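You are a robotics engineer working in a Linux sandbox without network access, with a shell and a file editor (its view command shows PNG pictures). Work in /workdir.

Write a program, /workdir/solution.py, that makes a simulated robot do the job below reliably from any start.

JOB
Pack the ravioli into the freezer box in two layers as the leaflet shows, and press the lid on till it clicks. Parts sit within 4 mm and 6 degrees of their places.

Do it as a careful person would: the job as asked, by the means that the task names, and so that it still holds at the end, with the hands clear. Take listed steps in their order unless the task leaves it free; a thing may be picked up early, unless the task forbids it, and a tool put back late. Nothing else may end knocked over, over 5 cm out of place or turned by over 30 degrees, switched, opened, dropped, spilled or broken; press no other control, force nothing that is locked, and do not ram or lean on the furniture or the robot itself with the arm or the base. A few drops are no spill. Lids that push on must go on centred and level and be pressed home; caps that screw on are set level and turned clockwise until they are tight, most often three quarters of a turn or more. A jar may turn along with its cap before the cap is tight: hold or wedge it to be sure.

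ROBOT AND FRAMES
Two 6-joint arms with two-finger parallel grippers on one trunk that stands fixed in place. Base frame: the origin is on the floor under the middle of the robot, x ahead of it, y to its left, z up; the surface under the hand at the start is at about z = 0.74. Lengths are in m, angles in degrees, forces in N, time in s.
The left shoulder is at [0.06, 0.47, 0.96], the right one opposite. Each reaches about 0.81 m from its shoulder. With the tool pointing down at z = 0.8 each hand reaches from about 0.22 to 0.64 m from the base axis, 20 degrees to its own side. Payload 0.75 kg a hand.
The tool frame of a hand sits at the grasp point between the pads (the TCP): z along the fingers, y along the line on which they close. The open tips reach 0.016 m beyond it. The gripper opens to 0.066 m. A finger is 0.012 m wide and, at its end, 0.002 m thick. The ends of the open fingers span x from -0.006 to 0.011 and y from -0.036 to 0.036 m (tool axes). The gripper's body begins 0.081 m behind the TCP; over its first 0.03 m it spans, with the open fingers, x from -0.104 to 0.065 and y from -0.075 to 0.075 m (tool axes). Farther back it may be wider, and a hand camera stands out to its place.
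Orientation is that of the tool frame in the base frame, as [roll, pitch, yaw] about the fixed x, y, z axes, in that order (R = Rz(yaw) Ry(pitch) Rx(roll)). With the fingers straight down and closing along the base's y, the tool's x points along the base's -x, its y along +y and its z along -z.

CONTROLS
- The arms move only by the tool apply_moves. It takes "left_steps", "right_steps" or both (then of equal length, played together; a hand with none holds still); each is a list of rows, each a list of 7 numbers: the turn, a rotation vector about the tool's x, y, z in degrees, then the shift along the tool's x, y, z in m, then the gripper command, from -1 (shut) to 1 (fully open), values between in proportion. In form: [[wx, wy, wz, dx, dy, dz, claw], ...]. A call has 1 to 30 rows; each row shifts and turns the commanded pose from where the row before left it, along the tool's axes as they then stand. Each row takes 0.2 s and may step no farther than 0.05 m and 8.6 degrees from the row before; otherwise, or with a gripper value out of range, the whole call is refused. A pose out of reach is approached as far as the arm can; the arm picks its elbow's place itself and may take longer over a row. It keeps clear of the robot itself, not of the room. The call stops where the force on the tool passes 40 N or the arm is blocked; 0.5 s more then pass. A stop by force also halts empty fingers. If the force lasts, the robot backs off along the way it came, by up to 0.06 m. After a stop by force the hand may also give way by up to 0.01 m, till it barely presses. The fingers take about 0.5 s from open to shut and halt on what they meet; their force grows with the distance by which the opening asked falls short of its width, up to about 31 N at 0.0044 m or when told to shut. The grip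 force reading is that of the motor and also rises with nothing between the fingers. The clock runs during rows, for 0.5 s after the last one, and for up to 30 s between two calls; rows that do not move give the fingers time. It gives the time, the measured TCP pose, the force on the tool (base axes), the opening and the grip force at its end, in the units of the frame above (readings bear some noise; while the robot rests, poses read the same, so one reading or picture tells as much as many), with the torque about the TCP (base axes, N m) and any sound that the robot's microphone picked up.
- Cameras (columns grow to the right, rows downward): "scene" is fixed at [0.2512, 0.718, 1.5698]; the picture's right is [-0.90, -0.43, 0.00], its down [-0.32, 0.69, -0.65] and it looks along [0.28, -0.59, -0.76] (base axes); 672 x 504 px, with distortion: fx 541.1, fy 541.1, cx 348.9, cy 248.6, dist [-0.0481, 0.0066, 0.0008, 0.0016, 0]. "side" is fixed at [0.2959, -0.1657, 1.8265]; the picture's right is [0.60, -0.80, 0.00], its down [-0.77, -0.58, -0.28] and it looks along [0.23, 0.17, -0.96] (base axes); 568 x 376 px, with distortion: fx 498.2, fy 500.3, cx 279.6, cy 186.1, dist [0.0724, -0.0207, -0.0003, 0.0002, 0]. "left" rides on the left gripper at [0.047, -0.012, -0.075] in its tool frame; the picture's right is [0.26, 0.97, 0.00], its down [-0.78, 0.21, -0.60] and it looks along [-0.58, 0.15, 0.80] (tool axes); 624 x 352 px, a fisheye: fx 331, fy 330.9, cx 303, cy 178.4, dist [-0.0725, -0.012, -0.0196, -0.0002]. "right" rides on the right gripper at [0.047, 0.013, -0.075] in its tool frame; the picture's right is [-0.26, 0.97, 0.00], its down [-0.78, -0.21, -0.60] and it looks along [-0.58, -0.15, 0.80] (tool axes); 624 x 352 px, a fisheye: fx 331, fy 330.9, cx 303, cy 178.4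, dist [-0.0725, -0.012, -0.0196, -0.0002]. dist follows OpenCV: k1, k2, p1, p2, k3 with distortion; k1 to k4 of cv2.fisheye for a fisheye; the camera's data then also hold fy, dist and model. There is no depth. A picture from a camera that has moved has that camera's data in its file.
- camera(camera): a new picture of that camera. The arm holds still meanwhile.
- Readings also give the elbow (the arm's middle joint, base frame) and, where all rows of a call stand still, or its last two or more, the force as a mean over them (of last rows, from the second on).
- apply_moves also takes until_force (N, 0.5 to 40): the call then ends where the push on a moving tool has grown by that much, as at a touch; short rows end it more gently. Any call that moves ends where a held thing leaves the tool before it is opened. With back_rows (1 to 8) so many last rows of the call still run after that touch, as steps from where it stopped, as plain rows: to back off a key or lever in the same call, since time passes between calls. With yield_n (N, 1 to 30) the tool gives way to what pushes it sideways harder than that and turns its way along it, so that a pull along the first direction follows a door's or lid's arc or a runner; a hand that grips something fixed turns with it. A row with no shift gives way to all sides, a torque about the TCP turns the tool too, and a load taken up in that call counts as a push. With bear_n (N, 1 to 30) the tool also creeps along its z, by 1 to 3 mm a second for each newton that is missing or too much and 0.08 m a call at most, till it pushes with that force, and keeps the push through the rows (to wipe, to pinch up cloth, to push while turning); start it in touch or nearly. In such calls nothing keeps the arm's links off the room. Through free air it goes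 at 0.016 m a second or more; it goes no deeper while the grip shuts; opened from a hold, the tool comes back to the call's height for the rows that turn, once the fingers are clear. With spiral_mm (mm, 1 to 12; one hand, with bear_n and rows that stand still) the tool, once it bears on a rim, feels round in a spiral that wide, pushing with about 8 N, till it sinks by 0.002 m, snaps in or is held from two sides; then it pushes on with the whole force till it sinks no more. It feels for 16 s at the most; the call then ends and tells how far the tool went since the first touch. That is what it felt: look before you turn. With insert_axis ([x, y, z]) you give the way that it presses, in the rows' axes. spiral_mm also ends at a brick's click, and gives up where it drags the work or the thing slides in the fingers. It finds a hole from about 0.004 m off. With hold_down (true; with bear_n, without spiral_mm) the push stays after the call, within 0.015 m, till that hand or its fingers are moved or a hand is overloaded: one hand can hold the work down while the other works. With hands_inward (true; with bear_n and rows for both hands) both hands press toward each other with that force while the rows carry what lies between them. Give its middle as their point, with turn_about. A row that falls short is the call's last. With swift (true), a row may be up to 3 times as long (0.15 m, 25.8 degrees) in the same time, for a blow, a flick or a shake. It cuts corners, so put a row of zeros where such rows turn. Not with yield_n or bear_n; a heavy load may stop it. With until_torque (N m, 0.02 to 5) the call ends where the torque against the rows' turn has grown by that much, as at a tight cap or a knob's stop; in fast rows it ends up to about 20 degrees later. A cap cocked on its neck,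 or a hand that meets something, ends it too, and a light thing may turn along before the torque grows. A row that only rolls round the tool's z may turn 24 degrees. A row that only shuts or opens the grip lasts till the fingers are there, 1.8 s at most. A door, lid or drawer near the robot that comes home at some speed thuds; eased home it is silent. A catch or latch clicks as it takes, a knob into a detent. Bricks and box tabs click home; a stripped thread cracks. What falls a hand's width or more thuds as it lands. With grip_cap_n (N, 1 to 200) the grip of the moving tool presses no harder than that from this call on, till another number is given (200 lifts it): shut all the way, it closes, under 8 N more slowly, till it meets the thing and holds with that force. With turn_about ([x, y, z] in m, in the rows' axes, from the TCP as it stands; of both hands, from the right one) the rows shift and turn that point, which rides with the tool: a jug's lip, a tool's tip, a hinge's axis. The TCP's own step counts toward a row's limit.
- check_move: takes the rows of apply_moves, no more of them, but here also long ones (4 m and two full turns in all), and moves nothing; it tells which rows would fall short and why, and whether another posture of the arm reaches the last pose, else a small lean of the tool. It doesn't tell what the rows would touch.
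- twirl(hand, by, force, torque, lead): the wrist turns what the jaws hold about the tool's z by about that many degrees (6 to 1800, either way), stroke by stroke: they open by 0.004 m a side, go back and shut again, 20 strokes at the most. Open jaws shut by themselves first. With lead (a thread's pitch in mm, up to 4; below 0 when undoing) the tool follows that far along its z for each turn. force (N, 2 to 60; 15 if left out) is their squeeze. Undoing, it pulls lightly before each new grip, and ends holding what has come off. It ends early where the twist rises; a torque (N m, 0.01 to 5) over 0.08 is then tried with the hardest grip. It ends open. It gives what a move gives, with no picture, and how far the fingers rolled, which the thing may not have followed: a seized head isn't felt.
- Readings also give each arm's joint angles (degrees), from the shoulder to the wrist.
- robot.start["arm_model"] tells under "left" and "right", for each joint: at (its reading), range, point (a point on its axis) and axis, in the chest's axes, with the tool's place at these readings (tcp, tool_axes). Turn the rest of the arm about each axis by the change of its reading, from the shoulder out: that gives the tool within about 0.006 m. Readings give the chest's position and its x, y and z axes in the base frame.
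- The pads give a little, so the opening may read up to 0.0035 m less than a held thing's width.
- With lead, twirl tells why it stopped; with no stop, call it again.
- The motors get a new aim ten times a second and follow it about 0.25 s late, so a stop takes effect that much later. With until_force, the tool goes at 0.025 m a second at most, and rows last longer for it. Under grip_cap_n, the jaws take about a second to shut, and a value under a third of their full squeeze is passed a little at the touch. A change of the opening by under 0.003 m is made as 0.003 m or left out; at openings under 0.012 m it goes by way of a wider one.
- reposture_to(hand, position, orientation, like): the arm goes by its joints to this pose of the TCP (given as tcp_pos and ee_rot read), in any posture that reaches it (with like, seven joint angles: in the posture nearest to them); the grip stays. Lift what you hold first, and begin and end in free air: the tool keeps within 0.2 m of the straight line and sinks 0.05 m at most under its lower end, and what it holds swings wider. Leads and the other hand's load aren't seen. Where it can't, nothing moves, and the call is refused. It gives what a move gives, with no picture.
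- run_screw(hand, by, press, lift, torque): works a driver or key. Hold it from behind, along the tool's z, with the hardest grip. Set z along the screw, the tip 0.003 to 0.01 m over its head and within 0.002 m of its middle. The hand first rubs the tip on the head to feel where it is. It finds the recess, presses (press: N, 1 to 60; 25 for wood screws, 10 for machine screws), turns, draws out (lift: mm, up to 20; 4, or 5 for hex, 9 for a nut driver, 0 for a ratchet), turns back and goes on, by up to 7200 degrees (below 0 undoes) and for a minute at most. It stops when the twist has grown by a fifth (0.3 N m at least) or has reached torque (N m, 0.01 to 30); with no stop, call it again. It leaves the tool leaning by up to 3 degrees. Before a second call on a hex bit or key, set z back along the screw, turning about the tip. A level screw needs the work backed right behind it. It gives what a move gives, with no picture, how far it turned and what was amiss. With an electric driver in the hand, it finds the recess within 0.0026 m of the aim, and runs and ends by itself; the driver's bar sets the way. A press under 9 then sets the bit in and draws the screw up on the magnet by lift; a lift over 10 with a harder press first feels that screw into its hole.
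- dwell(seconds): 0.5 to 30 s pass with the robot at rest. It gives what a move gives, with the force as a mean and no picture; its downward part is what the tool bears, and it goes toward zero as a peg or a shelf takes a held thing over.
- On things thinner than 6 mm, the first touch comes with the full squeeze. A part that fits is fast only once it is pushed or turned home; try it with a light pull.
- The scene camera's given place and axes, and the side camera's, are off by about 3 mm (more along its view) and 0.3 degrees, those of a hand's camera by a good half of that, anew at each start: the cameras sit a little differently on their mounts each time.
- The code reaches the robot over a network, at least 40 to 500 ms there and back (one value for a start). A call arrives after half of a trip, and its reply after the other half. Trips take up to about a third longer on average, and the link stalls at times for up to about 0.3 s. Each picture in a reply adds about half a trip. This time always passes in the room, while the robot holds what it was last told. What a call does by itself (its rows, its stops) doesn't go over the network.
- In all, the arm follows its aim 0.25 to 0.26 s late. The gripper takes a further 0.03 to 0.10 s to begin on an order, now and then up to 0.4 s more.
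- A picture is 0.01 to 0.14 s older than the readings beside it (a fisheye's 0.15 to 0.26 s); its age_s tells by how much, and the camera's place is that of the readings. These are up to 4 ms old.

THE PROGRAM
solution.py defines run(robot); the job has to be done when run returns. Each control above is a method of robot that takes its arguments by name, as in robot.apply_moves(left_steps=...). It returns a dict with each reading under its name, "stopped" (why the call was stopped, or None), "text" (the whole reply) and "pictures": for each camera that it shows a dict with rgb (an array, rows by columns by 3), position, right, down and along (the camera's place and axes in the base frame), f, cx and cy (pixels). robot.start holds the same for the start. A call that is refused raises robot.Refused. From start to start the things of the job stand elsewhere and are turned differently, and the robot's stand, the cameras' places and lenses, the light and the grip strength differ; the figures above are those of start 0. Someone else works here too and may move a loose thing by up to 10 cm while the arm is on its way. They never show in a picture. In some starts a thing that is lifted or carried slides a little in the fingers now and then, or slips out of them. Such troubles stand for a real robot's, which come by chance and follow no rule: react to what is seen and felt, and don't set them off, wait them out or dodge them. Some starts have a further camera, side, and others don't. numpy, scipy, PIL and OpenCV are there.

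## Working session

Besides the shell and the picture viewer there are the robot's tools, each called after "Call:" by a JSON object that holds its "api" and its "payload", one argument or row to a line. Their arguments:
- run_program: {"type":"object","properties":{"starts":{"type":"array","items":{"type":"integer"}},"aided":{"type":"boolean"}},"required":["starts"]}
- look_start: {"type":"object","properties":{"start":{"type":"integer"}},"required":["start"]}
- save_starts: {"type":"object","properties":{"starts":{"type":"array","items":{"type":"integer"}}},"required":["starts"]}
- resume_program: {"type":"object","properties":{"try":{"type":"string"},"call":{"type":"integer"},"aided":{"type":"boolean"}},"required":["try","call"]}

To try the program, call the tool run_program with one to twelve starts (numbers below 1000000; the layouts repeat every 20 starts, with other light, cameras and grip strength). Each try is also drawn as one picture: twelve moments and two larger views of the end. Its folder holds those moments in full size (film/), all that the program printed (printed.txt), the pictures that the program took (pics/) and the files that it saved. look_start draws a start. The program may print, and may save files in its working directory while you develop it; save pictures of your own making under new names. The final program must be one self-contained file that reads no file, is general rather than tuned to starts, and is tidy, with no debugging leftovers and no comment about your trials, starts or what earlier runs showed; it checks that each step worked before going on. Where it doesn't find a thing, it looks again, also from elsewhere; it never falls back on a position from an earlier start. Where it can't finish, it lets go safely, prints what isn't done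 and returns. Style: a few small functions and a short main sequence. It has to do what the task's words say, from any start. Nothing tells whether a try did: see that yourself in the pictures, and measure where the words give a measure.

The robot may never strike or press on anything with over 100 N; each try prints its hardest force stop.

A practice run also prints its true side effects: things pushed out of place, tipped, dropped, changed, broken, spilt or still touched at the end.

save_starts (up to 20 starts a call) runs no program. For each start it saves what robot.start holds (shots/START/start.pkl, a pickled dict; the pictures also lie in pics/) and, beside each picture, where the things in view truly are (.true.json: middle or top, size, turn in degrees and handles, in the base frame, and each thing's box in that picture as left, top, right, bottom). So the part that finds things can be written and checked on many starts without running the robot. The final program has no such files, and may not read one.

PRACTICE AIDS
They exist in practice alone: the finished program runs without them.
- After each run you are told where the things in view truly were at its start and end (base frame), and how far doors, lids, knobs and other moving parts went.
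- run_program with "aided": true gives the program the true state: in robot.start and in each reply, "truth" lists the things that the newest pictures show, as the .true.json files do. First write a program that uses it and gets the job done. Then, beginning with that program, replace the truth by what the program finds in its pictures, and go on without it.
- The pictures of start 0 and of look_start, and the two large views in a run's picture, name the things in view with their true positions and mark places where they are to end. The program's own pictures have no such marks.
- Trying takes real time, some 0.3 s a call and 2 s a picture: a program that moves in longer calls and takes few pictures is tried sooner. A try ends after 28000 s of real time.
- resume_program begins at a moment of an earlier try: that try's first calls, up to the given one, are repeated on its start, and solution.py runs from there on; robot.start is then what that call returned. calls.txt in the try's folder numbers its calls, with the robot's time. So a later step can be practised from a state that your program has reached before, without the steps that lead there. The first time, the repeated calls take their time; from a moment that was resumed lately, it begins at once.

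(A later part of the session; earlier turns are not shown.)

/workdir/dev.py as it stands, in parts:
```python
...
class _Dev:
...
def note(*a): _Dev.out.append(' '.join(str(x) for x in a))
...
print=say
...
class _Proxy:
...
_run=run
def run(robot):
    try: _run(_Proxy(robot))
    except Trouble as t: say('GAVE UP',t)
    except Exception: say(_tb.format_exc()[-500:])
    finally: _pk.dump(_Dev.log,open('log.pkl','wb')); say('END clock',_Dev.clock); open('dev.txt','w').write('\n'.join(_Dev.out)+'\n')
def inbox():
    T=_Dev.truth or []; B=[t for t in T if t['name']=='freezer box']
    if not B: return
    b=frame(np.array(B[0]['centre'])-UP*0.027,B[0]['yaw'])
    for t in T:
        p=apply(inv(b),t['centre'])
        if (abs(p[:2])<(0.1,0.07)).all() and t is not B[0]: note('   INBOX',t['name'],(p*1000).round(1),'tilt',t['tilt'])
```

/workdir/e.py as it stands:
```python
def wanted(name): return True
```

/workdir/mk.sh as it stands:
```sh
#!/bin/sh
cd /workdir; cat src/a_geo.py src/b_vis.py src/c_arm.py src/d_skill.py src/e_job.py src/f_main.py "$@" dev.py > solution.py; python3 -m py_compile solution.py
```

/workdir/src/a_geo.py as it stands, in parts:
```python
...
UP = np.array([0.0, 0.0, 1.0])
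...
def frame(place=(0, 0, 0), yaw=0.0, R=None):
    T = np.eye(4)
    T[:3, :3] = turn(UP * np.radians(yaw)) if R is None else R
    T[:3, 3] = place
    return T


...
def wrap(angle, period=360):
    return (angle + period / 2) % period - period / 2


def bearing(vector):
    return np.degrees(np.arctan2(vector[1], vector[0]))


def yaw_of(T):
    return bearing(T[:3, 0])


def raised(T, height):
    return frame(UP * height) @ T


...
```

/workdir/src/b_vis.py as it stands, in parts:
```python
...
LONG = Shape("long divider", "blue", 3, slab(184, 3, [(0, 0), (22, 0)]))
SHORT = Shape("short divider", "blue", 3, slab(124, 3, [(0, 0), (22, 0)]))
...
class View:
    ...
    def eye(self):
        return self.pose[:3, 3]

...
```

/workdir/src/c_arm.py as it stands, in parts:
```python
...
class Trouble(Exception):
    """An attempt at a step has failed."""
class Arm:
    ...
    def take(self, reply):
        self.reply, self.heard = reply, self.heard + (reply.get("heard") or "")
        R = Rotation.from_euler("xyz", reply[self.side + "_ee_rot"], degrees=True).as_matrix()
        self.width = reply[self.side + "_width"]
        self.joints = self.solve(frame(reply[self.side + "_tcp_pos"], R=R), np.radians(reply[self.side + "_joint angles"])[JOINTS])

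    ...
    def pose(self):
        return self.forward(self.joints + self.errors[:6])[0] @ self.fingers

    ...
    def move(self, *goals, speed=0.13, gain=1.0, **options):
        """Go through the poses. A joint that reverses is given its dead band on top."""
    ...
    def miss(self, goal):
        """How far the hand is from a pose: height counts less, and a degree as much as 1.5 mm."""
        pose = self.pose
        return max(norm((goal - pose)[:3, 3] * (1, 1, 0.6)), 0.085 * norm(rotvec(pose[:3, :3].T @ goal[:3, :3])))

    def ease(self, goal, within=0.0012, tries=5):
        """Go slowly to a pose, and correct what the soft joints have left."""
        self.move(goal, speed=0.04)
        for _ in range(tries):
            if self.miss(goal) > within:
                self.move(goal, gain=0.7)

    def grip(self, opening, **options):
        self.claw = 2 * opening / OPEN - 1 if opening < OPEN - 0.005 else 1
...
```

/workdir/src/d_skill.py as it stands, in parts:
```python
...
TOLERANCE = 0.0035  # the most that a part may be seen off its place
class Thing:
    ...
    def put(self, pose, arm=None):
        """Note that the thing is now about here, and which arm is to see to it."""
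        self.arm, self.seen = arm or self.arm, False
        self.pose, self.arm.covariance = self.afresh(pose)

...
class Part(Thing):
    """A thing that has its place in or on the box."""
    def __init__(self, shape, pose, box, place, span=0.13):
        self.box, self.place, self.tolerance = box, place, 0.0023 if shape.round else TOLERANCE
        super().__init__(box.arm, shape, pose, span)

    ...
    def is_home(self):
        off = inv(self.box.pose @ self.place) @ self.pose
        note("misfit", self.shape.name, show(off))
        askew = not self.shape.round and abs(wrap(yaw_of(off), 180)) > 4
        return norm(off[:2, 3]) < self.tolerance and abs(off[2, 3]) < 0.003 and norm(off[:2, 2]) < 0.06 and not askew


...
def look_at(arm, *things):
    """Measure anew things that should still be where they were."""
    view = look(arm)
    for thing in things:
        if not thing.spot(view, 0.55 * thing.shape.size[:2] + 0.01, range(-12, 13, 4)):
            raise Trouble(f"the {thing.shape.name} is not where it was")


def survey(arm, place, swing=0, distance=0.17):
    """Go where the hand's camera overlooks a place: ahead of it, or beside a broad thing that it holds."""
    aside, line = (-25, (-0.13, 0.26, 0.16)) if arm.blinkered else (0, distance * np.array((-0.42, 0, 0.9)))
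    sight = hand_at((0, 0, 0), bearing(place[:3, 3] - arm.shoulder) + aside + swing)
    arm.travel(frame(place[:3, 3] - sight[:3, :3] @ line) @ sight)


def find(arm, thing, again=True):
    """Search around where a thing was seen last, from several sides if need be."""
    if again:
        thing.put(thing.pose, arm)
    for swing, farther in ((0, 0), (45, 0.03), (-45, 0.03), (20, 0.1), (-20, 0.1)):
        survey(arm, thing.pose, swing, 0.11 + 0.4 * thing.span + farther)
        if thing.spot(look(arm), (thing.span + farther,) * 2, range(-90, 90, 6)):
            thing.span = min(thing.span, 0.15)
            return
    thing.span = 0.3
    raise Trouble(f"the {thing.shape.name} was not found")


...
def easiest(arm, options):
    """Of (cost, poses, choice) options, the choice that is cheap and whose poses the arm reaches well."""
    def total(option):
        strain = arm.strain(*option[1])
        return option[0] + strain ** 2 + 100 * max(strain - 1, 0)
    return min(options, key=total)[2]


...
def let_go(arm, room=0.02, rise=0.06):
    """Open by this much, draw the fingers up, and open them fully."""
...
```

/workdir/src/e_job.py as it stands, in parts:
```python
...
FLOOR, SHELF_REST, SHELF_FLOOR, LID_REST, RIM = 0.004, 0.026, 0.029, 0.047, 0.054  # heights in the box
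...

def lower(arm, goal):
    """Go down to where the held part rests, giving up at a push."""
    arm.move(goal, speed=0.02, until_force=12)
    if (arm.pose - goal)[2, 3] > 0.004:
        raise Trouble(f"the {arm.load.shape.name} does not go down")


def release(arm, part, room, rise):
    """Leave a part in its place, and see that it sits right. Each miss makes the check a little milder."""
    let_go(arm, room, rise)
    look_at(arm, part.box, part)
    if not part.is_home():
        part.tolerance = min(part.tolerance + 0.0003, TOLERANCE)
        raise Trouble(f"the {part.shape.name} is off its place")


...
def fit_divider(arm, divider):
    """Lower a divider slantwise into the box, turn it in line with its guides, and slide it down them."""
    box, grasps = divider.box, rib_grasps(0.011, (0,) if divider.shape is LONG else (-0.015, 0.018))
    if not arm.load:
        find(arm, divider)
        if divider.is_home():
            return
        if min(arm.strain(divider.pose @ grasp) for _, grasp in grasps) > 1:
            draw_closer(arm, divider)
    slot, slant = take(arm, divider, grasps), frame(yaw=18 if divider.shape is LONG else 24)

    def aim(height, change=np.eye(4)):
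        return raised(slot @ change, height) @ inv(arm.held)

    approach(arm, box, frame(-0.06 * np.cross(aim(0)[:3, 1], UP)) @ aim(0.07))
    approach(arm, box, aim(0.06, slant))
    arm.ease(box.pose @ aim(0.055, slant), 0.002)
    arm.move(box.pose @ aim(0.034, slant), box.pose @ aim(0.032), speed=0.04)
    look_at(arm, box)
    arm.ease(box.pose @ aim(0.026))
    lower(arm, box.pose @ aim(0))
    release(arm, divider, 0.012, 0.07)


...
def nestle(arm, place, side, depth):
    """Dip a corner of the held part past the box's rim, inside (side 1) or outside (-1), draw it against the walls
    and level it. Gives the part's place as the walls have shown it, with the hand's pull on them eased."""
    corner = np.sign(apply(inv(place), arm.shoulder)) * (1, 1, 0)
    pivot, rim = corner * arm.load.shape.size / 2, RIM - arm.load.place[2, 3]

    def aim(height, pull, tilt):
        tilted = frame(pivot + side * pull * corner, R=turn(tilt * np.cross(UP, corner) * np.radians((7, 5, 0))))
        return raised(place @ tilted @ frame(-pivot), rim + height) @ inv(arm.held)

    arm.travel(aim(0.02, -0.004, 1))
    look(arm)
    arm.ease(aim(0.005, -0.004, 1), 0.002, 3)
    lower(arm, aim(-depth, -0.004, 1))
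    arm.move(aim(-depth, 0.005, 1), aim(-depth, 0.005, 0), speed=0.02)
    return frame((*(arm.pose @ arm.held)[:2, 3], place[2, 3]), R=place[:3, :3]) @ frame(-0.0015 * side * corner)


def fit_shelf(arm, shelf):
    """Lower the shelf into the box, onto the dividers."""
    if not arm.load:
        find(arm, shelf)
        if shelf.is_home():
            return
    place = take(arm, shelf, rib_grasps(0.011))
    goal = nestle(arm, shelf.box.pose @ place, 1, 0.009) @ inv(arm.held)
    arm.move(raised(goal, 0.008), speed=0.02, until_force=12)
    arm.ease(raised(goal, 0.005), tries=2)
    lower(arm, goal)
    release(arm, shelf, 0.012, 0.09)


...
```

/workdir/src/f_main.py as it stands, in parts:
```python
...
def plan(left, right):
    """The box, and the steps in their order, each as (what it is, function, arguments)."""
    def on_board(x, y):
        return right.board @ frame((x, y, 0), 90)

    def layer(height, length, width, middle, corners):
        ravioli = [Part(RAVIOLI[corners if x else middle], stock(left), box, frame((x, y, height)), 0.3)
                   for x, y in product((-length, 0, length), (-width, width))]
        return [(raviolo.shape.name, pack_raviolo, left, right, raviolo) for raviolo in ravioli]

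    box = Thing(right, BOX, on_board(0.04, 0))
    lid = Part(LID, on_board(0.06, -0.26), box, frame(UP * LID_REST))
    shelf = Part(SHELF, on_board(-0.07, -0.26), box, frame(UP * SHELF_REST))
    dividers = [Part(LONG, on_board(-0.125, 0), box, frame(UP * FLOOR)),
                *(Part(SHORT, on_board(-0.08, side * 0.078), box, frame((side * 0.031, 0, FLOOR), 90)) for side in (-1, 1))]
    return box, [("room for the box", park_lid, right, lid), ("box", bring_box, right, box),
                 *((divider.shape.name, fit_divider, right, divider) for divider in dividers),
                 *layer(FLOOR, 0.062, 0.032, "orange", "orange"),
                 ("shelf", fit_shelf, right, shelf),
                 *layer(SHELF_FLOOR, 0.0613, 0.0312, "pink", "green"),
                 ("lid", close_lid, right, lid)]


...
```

```bash
cd /workdir && python3 - <<'E'
import re,glob,numpy as np
F=[]
for f in glob.glob('runs/017_*/dev.txt'):
    for l in open(f):
        if 'misfit shelf' in l and 'y' in l and F and 0: break
        m=re.search(r'mv#(\d+) (.) to .* off \[(.*?)\] r.*F\[(.*?)\] st ([\d.]+)',l)
        if m: F.append((float(m[4].split(',')[2]),f[-11:-8],m[1],m[2],m[3],m[5]))
        if 'shelf is off' in l or 'does not go down' in l: break
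F.sort(reverse=True); print(len(F)); [print(x) for x in F[:22]]
E
for d in runs/016_start*; do grep -B5 -m1 "heard: snap\|heard.*snap" $d/dev.txt | grep "mv#" | tail -2 | head -1 | sed 's/.*off/off/' ; done
```

```text
1674
(31.4, '118', '414', 'r', ' 3.5  1.4 12. ', '0.00')
(28.5, '118', '413', 'r', '3.4 1.1 7.7', '0.01')
(23.6, '118', '412', 'r', '3.3 1.1 8. ', '0.01')
(14.4, '118', '411', 'r', '3.3 1.  8.4', '0.01')
(9.4, '118', '410', 'r', '2.9 0.7 5.7', '0.02')
(8.6, '101', '51', 'r', ' 1.  -0.6  1.9', '0.00')
(8.2, '109', '160', 'r', '2.8 0.2 5.6', '0.67')
(8.1, '103', '24', 'r', '1.3 0.4 2.6', '0.00')
(7.6, '103', '134', 'r', ' 0.7 -1.  -1.3', '0.00')
(6.6, '105', '51', 'r', '-0.8  1.2  0.3', '0.00')
(6.4, '103', '190', 'r', '-0.2  1.7  1.1', '0.00')
(6.3, '118', '196', 'r', ' 0.5 -0.8 -0.1', '0.12')
(6.3, '101', '274', 'r', '-0.5  0.5 -0.1', '0.27')
(6.3, '101', '103', 'r', '-1.4 -0.4  0.7', '0.00')
(6.1, '103', '49', 'r', ' 0.6 -0.9  0.5', '0.00')
(6.0, '104', '50', 'r', '-1.3  0.2  1.5', '0.00')
(6.0, '103', '207', 'l', '-0.7 -0.1 -1. ', '0.42')
(6.0, '101', '194', 'r', ' 0.3 -0.6 -1.5', '0.00')
(5.9, '110', '216', 'r', ' 0.7 -1.  -0.7', '0.99')
(5.8, '106', '220', 'r', '-0.4 -1.9  0.6', '0.00')
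(5.5, '110', '81', 'r', '-0.9 -0.1  0.7', '0.03')
(5.5, '110', '416', 'r', '-1.  -0.8 -0.4', '0.75')
off [1.6 1.8 2.9] r[ 0.2 -0.1  0. ] F[-0.4, -1.2, 1.6] st 0.00
off [-0.5  1.1  5. ] r[-0.1  0.3 -0.1] F[-1.3, -1.0, -0.1] st 0.00
off [1.4 1.5 4.2] r[ 0.1 -0.3  0. ] F[-1.4, 0.0, 1.5] st 0.00
off [2.2 1.6 3.6] r[ 0.1 -0.3 -0.1] F[1.7, 0.6, 3.1] st 0.00
off [1.1 1.4 4.4] r[-0.1 -0.2  0.2] F[-1.1, -0.3, 1.6] st 0.00
off [0.6 1.1 4.4] r[-0.   0.3  0. ] F[-4.3, -1.1, -1.3] st 0.00
off [1.2 1.6 3.9] r[-0.  -0.5 -0. ] F[-3.2, -1.4, 0.6] st 0.01
off [1.5 1.2 3.2] r[ 0.1 -0.4  0. ] F[1.1, 0.2, 3.8] st 0.00
off [-0.2  1.5  4.3] r[-0.   0.1 -0.3] F[-4.1, -0.7, -0.3] st 0.00
off [1.  2.  4.1] r[-0.1  0.  -0.2] F[-1.2, -0.1, 1.1] st 0.00
off [0.3 2.3 4.4] r[ 0.2  0.3 -0.1] F[-4.4, -1.4, -1.2] st 0.00
off [1.7 1.8 6.5] r[-0.1  0.2 -0.1] F[-5.3, -1.7, -0.6] st 0.00
```

```bash
cd /workdir && for d in runs/016_start*; do grep -m1 -A1 "lean .* roll -\?6\.[0-9] off\|lean .* roll -\?7\.[0-9] off" $d/dev.txt >/dev/null; n=$(grep -n "roll -\?[67]\.[0-9] off" $d/dev.txt | tail -1 | cut -d: -f1); sed -n "$((n+1))p" $d/dev.txt | sed 's/.*off/off/'; done; n=$(grep -n "mv#160 " runs/017_start109/dev.txt | cut -d: -f1); sed -n "$((n-3)),$((n+3))p" runs/017_start109/dev.txt | cut -c1-170;  n=$(grep -n "mv#134 " runs/017_start103/dev.txt | cut -d: -f1); sed -n "$((n-3)),$((n+3))p" runs/017_start103/dev.txt | cut -c1-170
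```

```text
off [ 0.7 -1.4  0.9] r[-0.3 -0.2  0.1] F[-3.5, -1.2, -0.1] st 0.00
off [ 2.5 -0.6  1.4] r[ 0.1 -0.2 -0.1] F[-4.6, -0.4, -0.2] st 0.00
off [ 0.5 -0.2  0.9] r[-0.1 -0.3  0. ] F[-4.1, -0.7, 0.6] st 0.00
off [-0.3 -0.2  0.2] r[-0.1 -0.3 -0.4] F[-5.5, -1.7, -0.6] st 0.00
off [ 2.2 -0.   0.8] r[-0.2 -0.3  0.2] F[-5.1, -1.6, -0.6] st 0.00
off [-0.1 -1.2  0.1] r[ 0.2 -0.1 -0.2] F[-4.9, -1.6, -0.1] st 0.00
off [ 1.3 -0.9  1.4] r[-0.1 -0.5  0.2] F[-5.4, -2.4, -0.6] st 0.05
off [ 1.1 -1.6  0.5] r[-0.1 -0.4  0. ] F[-5.0, -0.5, -0.5] st 0.00
off [ 1.6 -1.8  0.5] r[-0.3 -0.3 -0.4] F[-4.8, -1.3, -0.1] st 0.00
off [ 1.2 -0.9  2. ] r[-0.1 -0.1 -0.2] F[-4.6, -1.7, -0.6] st 0.00
off [-0.7 -1.8  0.5] r[-0.1 -0.2 -0.2] F[-4.4, -0.5, -0.4] st 0.00
off [ 1.8 -0.4  0.7] r[ 0.  -0.3 -0.1] F[-6.0, -2.6, -1.0] st 0.00
      mv#156 l to [ 416.6  346.6 1020.4] hd -18.7 lean 0.4 roll -0.5 off [ 1.2 -0.3  1.2] r[0.1 0.2 0.1] F[0.4, 0.1, -1.9] st 0.00
   grip#157 left 0.0660 {} -> w 0.0661 F 0.0 at [ 418.   346.3 1022.1] hd -18.6 lean 0.2 roll -0.4
      mv#159 r to [391.7  61.9 780.6] hd -90.1 lean -14.9 roll 0.1 off [ 2.3 -4.  -4. ] r[-0.9 -0.5  0. ] F[-1.7, 0.1, 1.0] st 0.69
      mv#160 r to [391.7  61.9 760.6] hd -90.1 lean -14.9 roll 0.1 off [2.8 0.2 5.6] r[ 0.  -0.3 -0.2] F[-4.6, -7.8, 8.2] st 0.67
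   grip#161 right 0.0222 {} -> w 0.0221 F 0.1 at [394.4  62.5 766.4] hd -90.2 lean -15.1 roll 0.2
      mv#162 r to [394.4  62.5 826.4] hd -90.2 lean -15.1 roll 0.2 off [-1.1 -1.1 -9. ] r[-0.4  0.3  0.1] F[-0.2, 0.7, -2.5] st 0.81
   grip#163 right 0.0660 {} -> w 0.0661 F 0.1 at [393.4  60.8 818.3] hd -90.1 lean -14.6 roll -0.0
   spot#131 orange raviolo  [389.7 -73.8 752.1] t[-0. -0.] y-58.9 [0.98] inn[0.2 0.4 0.2] TRUE [384 -74 761] y48 t0
      mv#132 r to [389.7 -73.8 759.4] hd -230.9 lean -17.0 roll 0.0 off [2.4 0.8 2.1] r[ 0.6 -0.   0.2] F[-3.5, -4.1, 0.8] st 0.00
      mv#133 r to [389.7 -73.8 759.4] hd -230.9 lean -17.0 roll 0.0 off [ 2.5 -0.1  1.2] r[ 0.1 -0.4 -0.4] F[-2.9, -3.6, 1.0] st 0.00
      mv#134 r to [389.7 -73.8 759.4] hd -230.9 lean -17.0 roll 0.0 off [ 0.7 -1.  -1.3] r[-0.1 -0.1 -0.1] F[3.2, 4.3, 7.6] st 0.00
   grip#135 right 0.0000 {'grip_cap_n': 3} -> w 0.0333 F 1.7 at [389.7 -74.7 758.4] hd -230.9 lean -16.8 roll 0.1
      mv#136 r to [389.7 -74.7 788.4] hd -230.9 lean -16.8 roll 0.1 off [-1.4  0.3 -1.8] r[-0.5  0.2  0.1] F[0.0, 0.0, -2.5] st 0.00
   hand#137 orange raviolo sc 0.66 d[ 0.3 -0.2  0.2] r[0.  0.1 0. ]
```

```bash
cd /workdir && cp -r src old/src5 && python3 - <<'E'
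import re
def sub(f,a,b):
    s=open(f).read(); assert s.count(a)==1,(f,a,s.count(a)); open(f,'w').write(s.replace(a,b))
C,D,J,M='src/c_arm.py','src/d_skill.py','src/e_job.py','src/f_main.py'
sub(C,"""        self.width = reply[self.side + "_width"]
""","""        self.width, self.push = reply[self.side + "_width"], reply[self.side + "_force"][2]
""")
sub(C,"""        for _ in range(tries):
            if self.miss(goal) > within:
""","""        for _ in range(tries):
            if self.push > 12:
                raise Trouble(f"something holds the {self.side} hand up")
            if self.miss(goal) > within:
""")
sub(D,"""        self.box, self.place, self.tolerance = box, place, 0.0023 if shape.round else TOLERANCE
""","""        self.box, self.place, self.packed = box, place, False
        self.tolerance = 0.0023 if shape.round else TOLERANCE
""")
sub(D,'''    """Search around where a thing was seen last, from several sides if need be."""
    if again:
        thing.put(thing.pose, arm)
    for swing, farther in ((0, 0), (45, 0.03), (-45, 0.03), (20, 0.1), (-20, 0.1)):
        survey(arm, thing.pose, swing, 0.11 + 0.4 * thing.span + farther)
''','''    """Search around where a thing was seen last, from several sides if need be; a thin one across its length."""
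    if again:
        thing.put(thing.pose, arm)
    across = wrap(yaw_of(thing.pose) + 90 - bearing(thing.pose[:3, 3] - arm.shoulder), 180)
    first = np.clip(across, -45, 45) if thing.shape in (LONG, SHORT) else 0
    for swing, farther in ((0, 0), (45, 0.03), (-45, 0.03), (20, 0.1), (-20, 0.1)):
        survey(arm, thing.pose, first + swing, 0.11 + 0.4 * thing.span + farther)
''')
sub(J,'''def lower(arm, goal):
    """Go down to where the held part rests, giving up at a push."""
    arm.move(goal, speed=0.02, until_force=12)
    if (arm.pose - goal)[2, 3] > 0.004:
''','''def lower(arm, *goals, **options):
    """Go slowly down through the poses, and feel that nothing holds the part up."""
    arm.move(*goals, speed=0.02, **options)
    if (arm.pose - goals[-1])[2, 3] > 0.004:
''')
sub(J,"""    let_go(arm, room, rise)
    look_at(arm, part.box, part)
""","""    let_go(arm, room, rise)
    part.seen = True
    look_at(arm, part.box, part)
""")
sub(J,"""    slot, slant = take(arm, divider, grasps), frame(yaw=18 if divider.shape is LONG else 24)

    def aim(height, change=np.eye(4)):
        return raised(slot @ change, height) @ inv(arm.held)

""","""    slot, slants = take(arm, divider, grasps), [frame(yaw=side * (18 if divider.shape is LONG else 24)) for side in (1, -1)]

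    def aim(height, change=np.eye(4)):
        return raised(slot @ change, height) @ inv(arm.held)

    slant = easiest(arm, [(0, [box.pose @ aim(0.06, slant)], slant) for slant in slants])
""")
sub(J,"lower(arm, box.pose @ aim(0))","lower(arm, box.pose @ aim(0), until_force=12)")
sub(J,"""    lower(arm, aim(-depth, -0.004, 1))
    arm.move(aim(-depth, 0.005, 1), aim(-depth, 0.005, 0), speed=0.02)
""","""    lower(arm, aim(-depth, -0.004, 1), until_force=12)
    lower(arm, aim(-depth, 0.005, 1), aim(-depth, 0.005, 0))
""")
sub(J,'''    """Lower the shelf into the box, onto the dividers."""
    if not arm.load:
        find(arm, shelf)
        if shelf.is_home():
            return
''','''    """Lower the shelf onto the dividers. White on white, it is checked by how deep it goes."""
    if shelf.packed:
        return
    if not arm.load:
        find(arm, shelf)
''')
sub(J,"""    arm.move(raised(goal, 0.008), speed=0.02, until_force=12)
    arm.ease(raised(goal, 0.005), tries=2)
    lower(arm, goal)
    release(arm, shelf, 0.012, 0.09)
""","""    lower(arm, raised(goal, 0.008), until_force=12)
    arm.ease(raised(goal, 0.005), tries=2)
    lower(arm, goal, until_force=12)
    shelf.packed = True
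    let_go(arm, 0.012, 0.09)
    look_at(arm, shelf.box)
""")
sub(M,"""    dividers = [Part(LONG, on_board(-0.125, 0), box, frame(UP * FLOOR)),
                *(Part(SHORT, on_board(-0.08, side * 0.078), box, frame((side * 0.031, 0, FLOOR), 90)) for side in (-1, 1))]
""","""    dividers = [Part(LONG, on_board(-0.125, 0), box, frame(UP * FLOOR), 0.025),
                *(Part(SHORT, on_board(-0.08, side * 0.078), box, frame((side * 0.031, 0, FLOOR), 90), 0.025) for side in (-1, 1))]
""")
E
grep -h "spot#.* \(long\|short\) divider" runs/017_*/dev.txt | awk '{print}' | grep -o "inn\[[^]]*\]" | tr -d 'in[]' | awk '{r=sqrt($1*$1+$2*$2); if (r>6) printf "%.0f ", r}'; echo; cat off.py | head -40
```

```text
65 13 12 12 64 96 7 61 54 79 8 7 8 10 9 9 15 13 15 
import pickle,types,glob,time,sys
INFO=[]
def DEBUG(view,shape,points,agree,seen): INFO.append((view,shape,points,agree,seen,view.project(points)))
exec(''.join(open(f'/workdir/src/{f}.py').read() for f in ('a_geo','b_vis','c_arm')))
from mont import mont
from tr import truth
def start(s): return pickle.load(open(f'/workdir/shots/{s}/start.pkl','rb'))
def draw(view,infos,s=1):
    im=cv2.resize(view.picture['rgb'][:,:,::-1],None,fx=s,fy=s,interpolation=cv2.INTER_CUBIC)
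    for _,_,P,A,S,uv in infos:
        for p,g,v in zip(uv,A,S):
            cv2.circle(im,tuple(np.round(((p+0.5)*s-0.5)*4).astype(int).clip(-99999,99999).tolist()),4,(0,255,0) if g else (0,0,255) if v else (255,0,255),-1,cv2.LINE_AA,2)
    return im[::-1,::-1].copy() if view.picture['model']=='fisheye' else im
def show(T): return f"{(T[:3,3]*1000).round(1)} tilt {np.degrees(np.cross(UP,T[:3,2]))[:2].round(1)} yaw {yaw_of(T):.1f}"
```

```bash
cd /workdir && python3 - <<'E'
s=open('dev.py').read()
s=s.replace("    try: _run(_Proxy(robot))\n","    try:\n        P=_Proxy(robot); _run(P)\n        if _Dev.truth: P.camera(camera='right'); note('== FINAL'); inbox()\n")
s=s.replace("""        if (abs(p[:2])<(0.1,0.07)).all() and t is not B[0]: note('   INBOX',t['name'],(p*1000).round(1),'tilt',t['tilt'])""","""        if (abs(p[:2])<(0.1,0.07)).all() and t is not B[0]: note('   INBOX',t['name'],(p*1000).round(1),'tilt',t['tilt'])
    _Dev.log.append(dict(call=_Dev.pic_call,shape='final',truth=T,sc=0))""")
open('dev.py','w').write(s)
E
./mk.sh e.py
```

```text
(no output)
```

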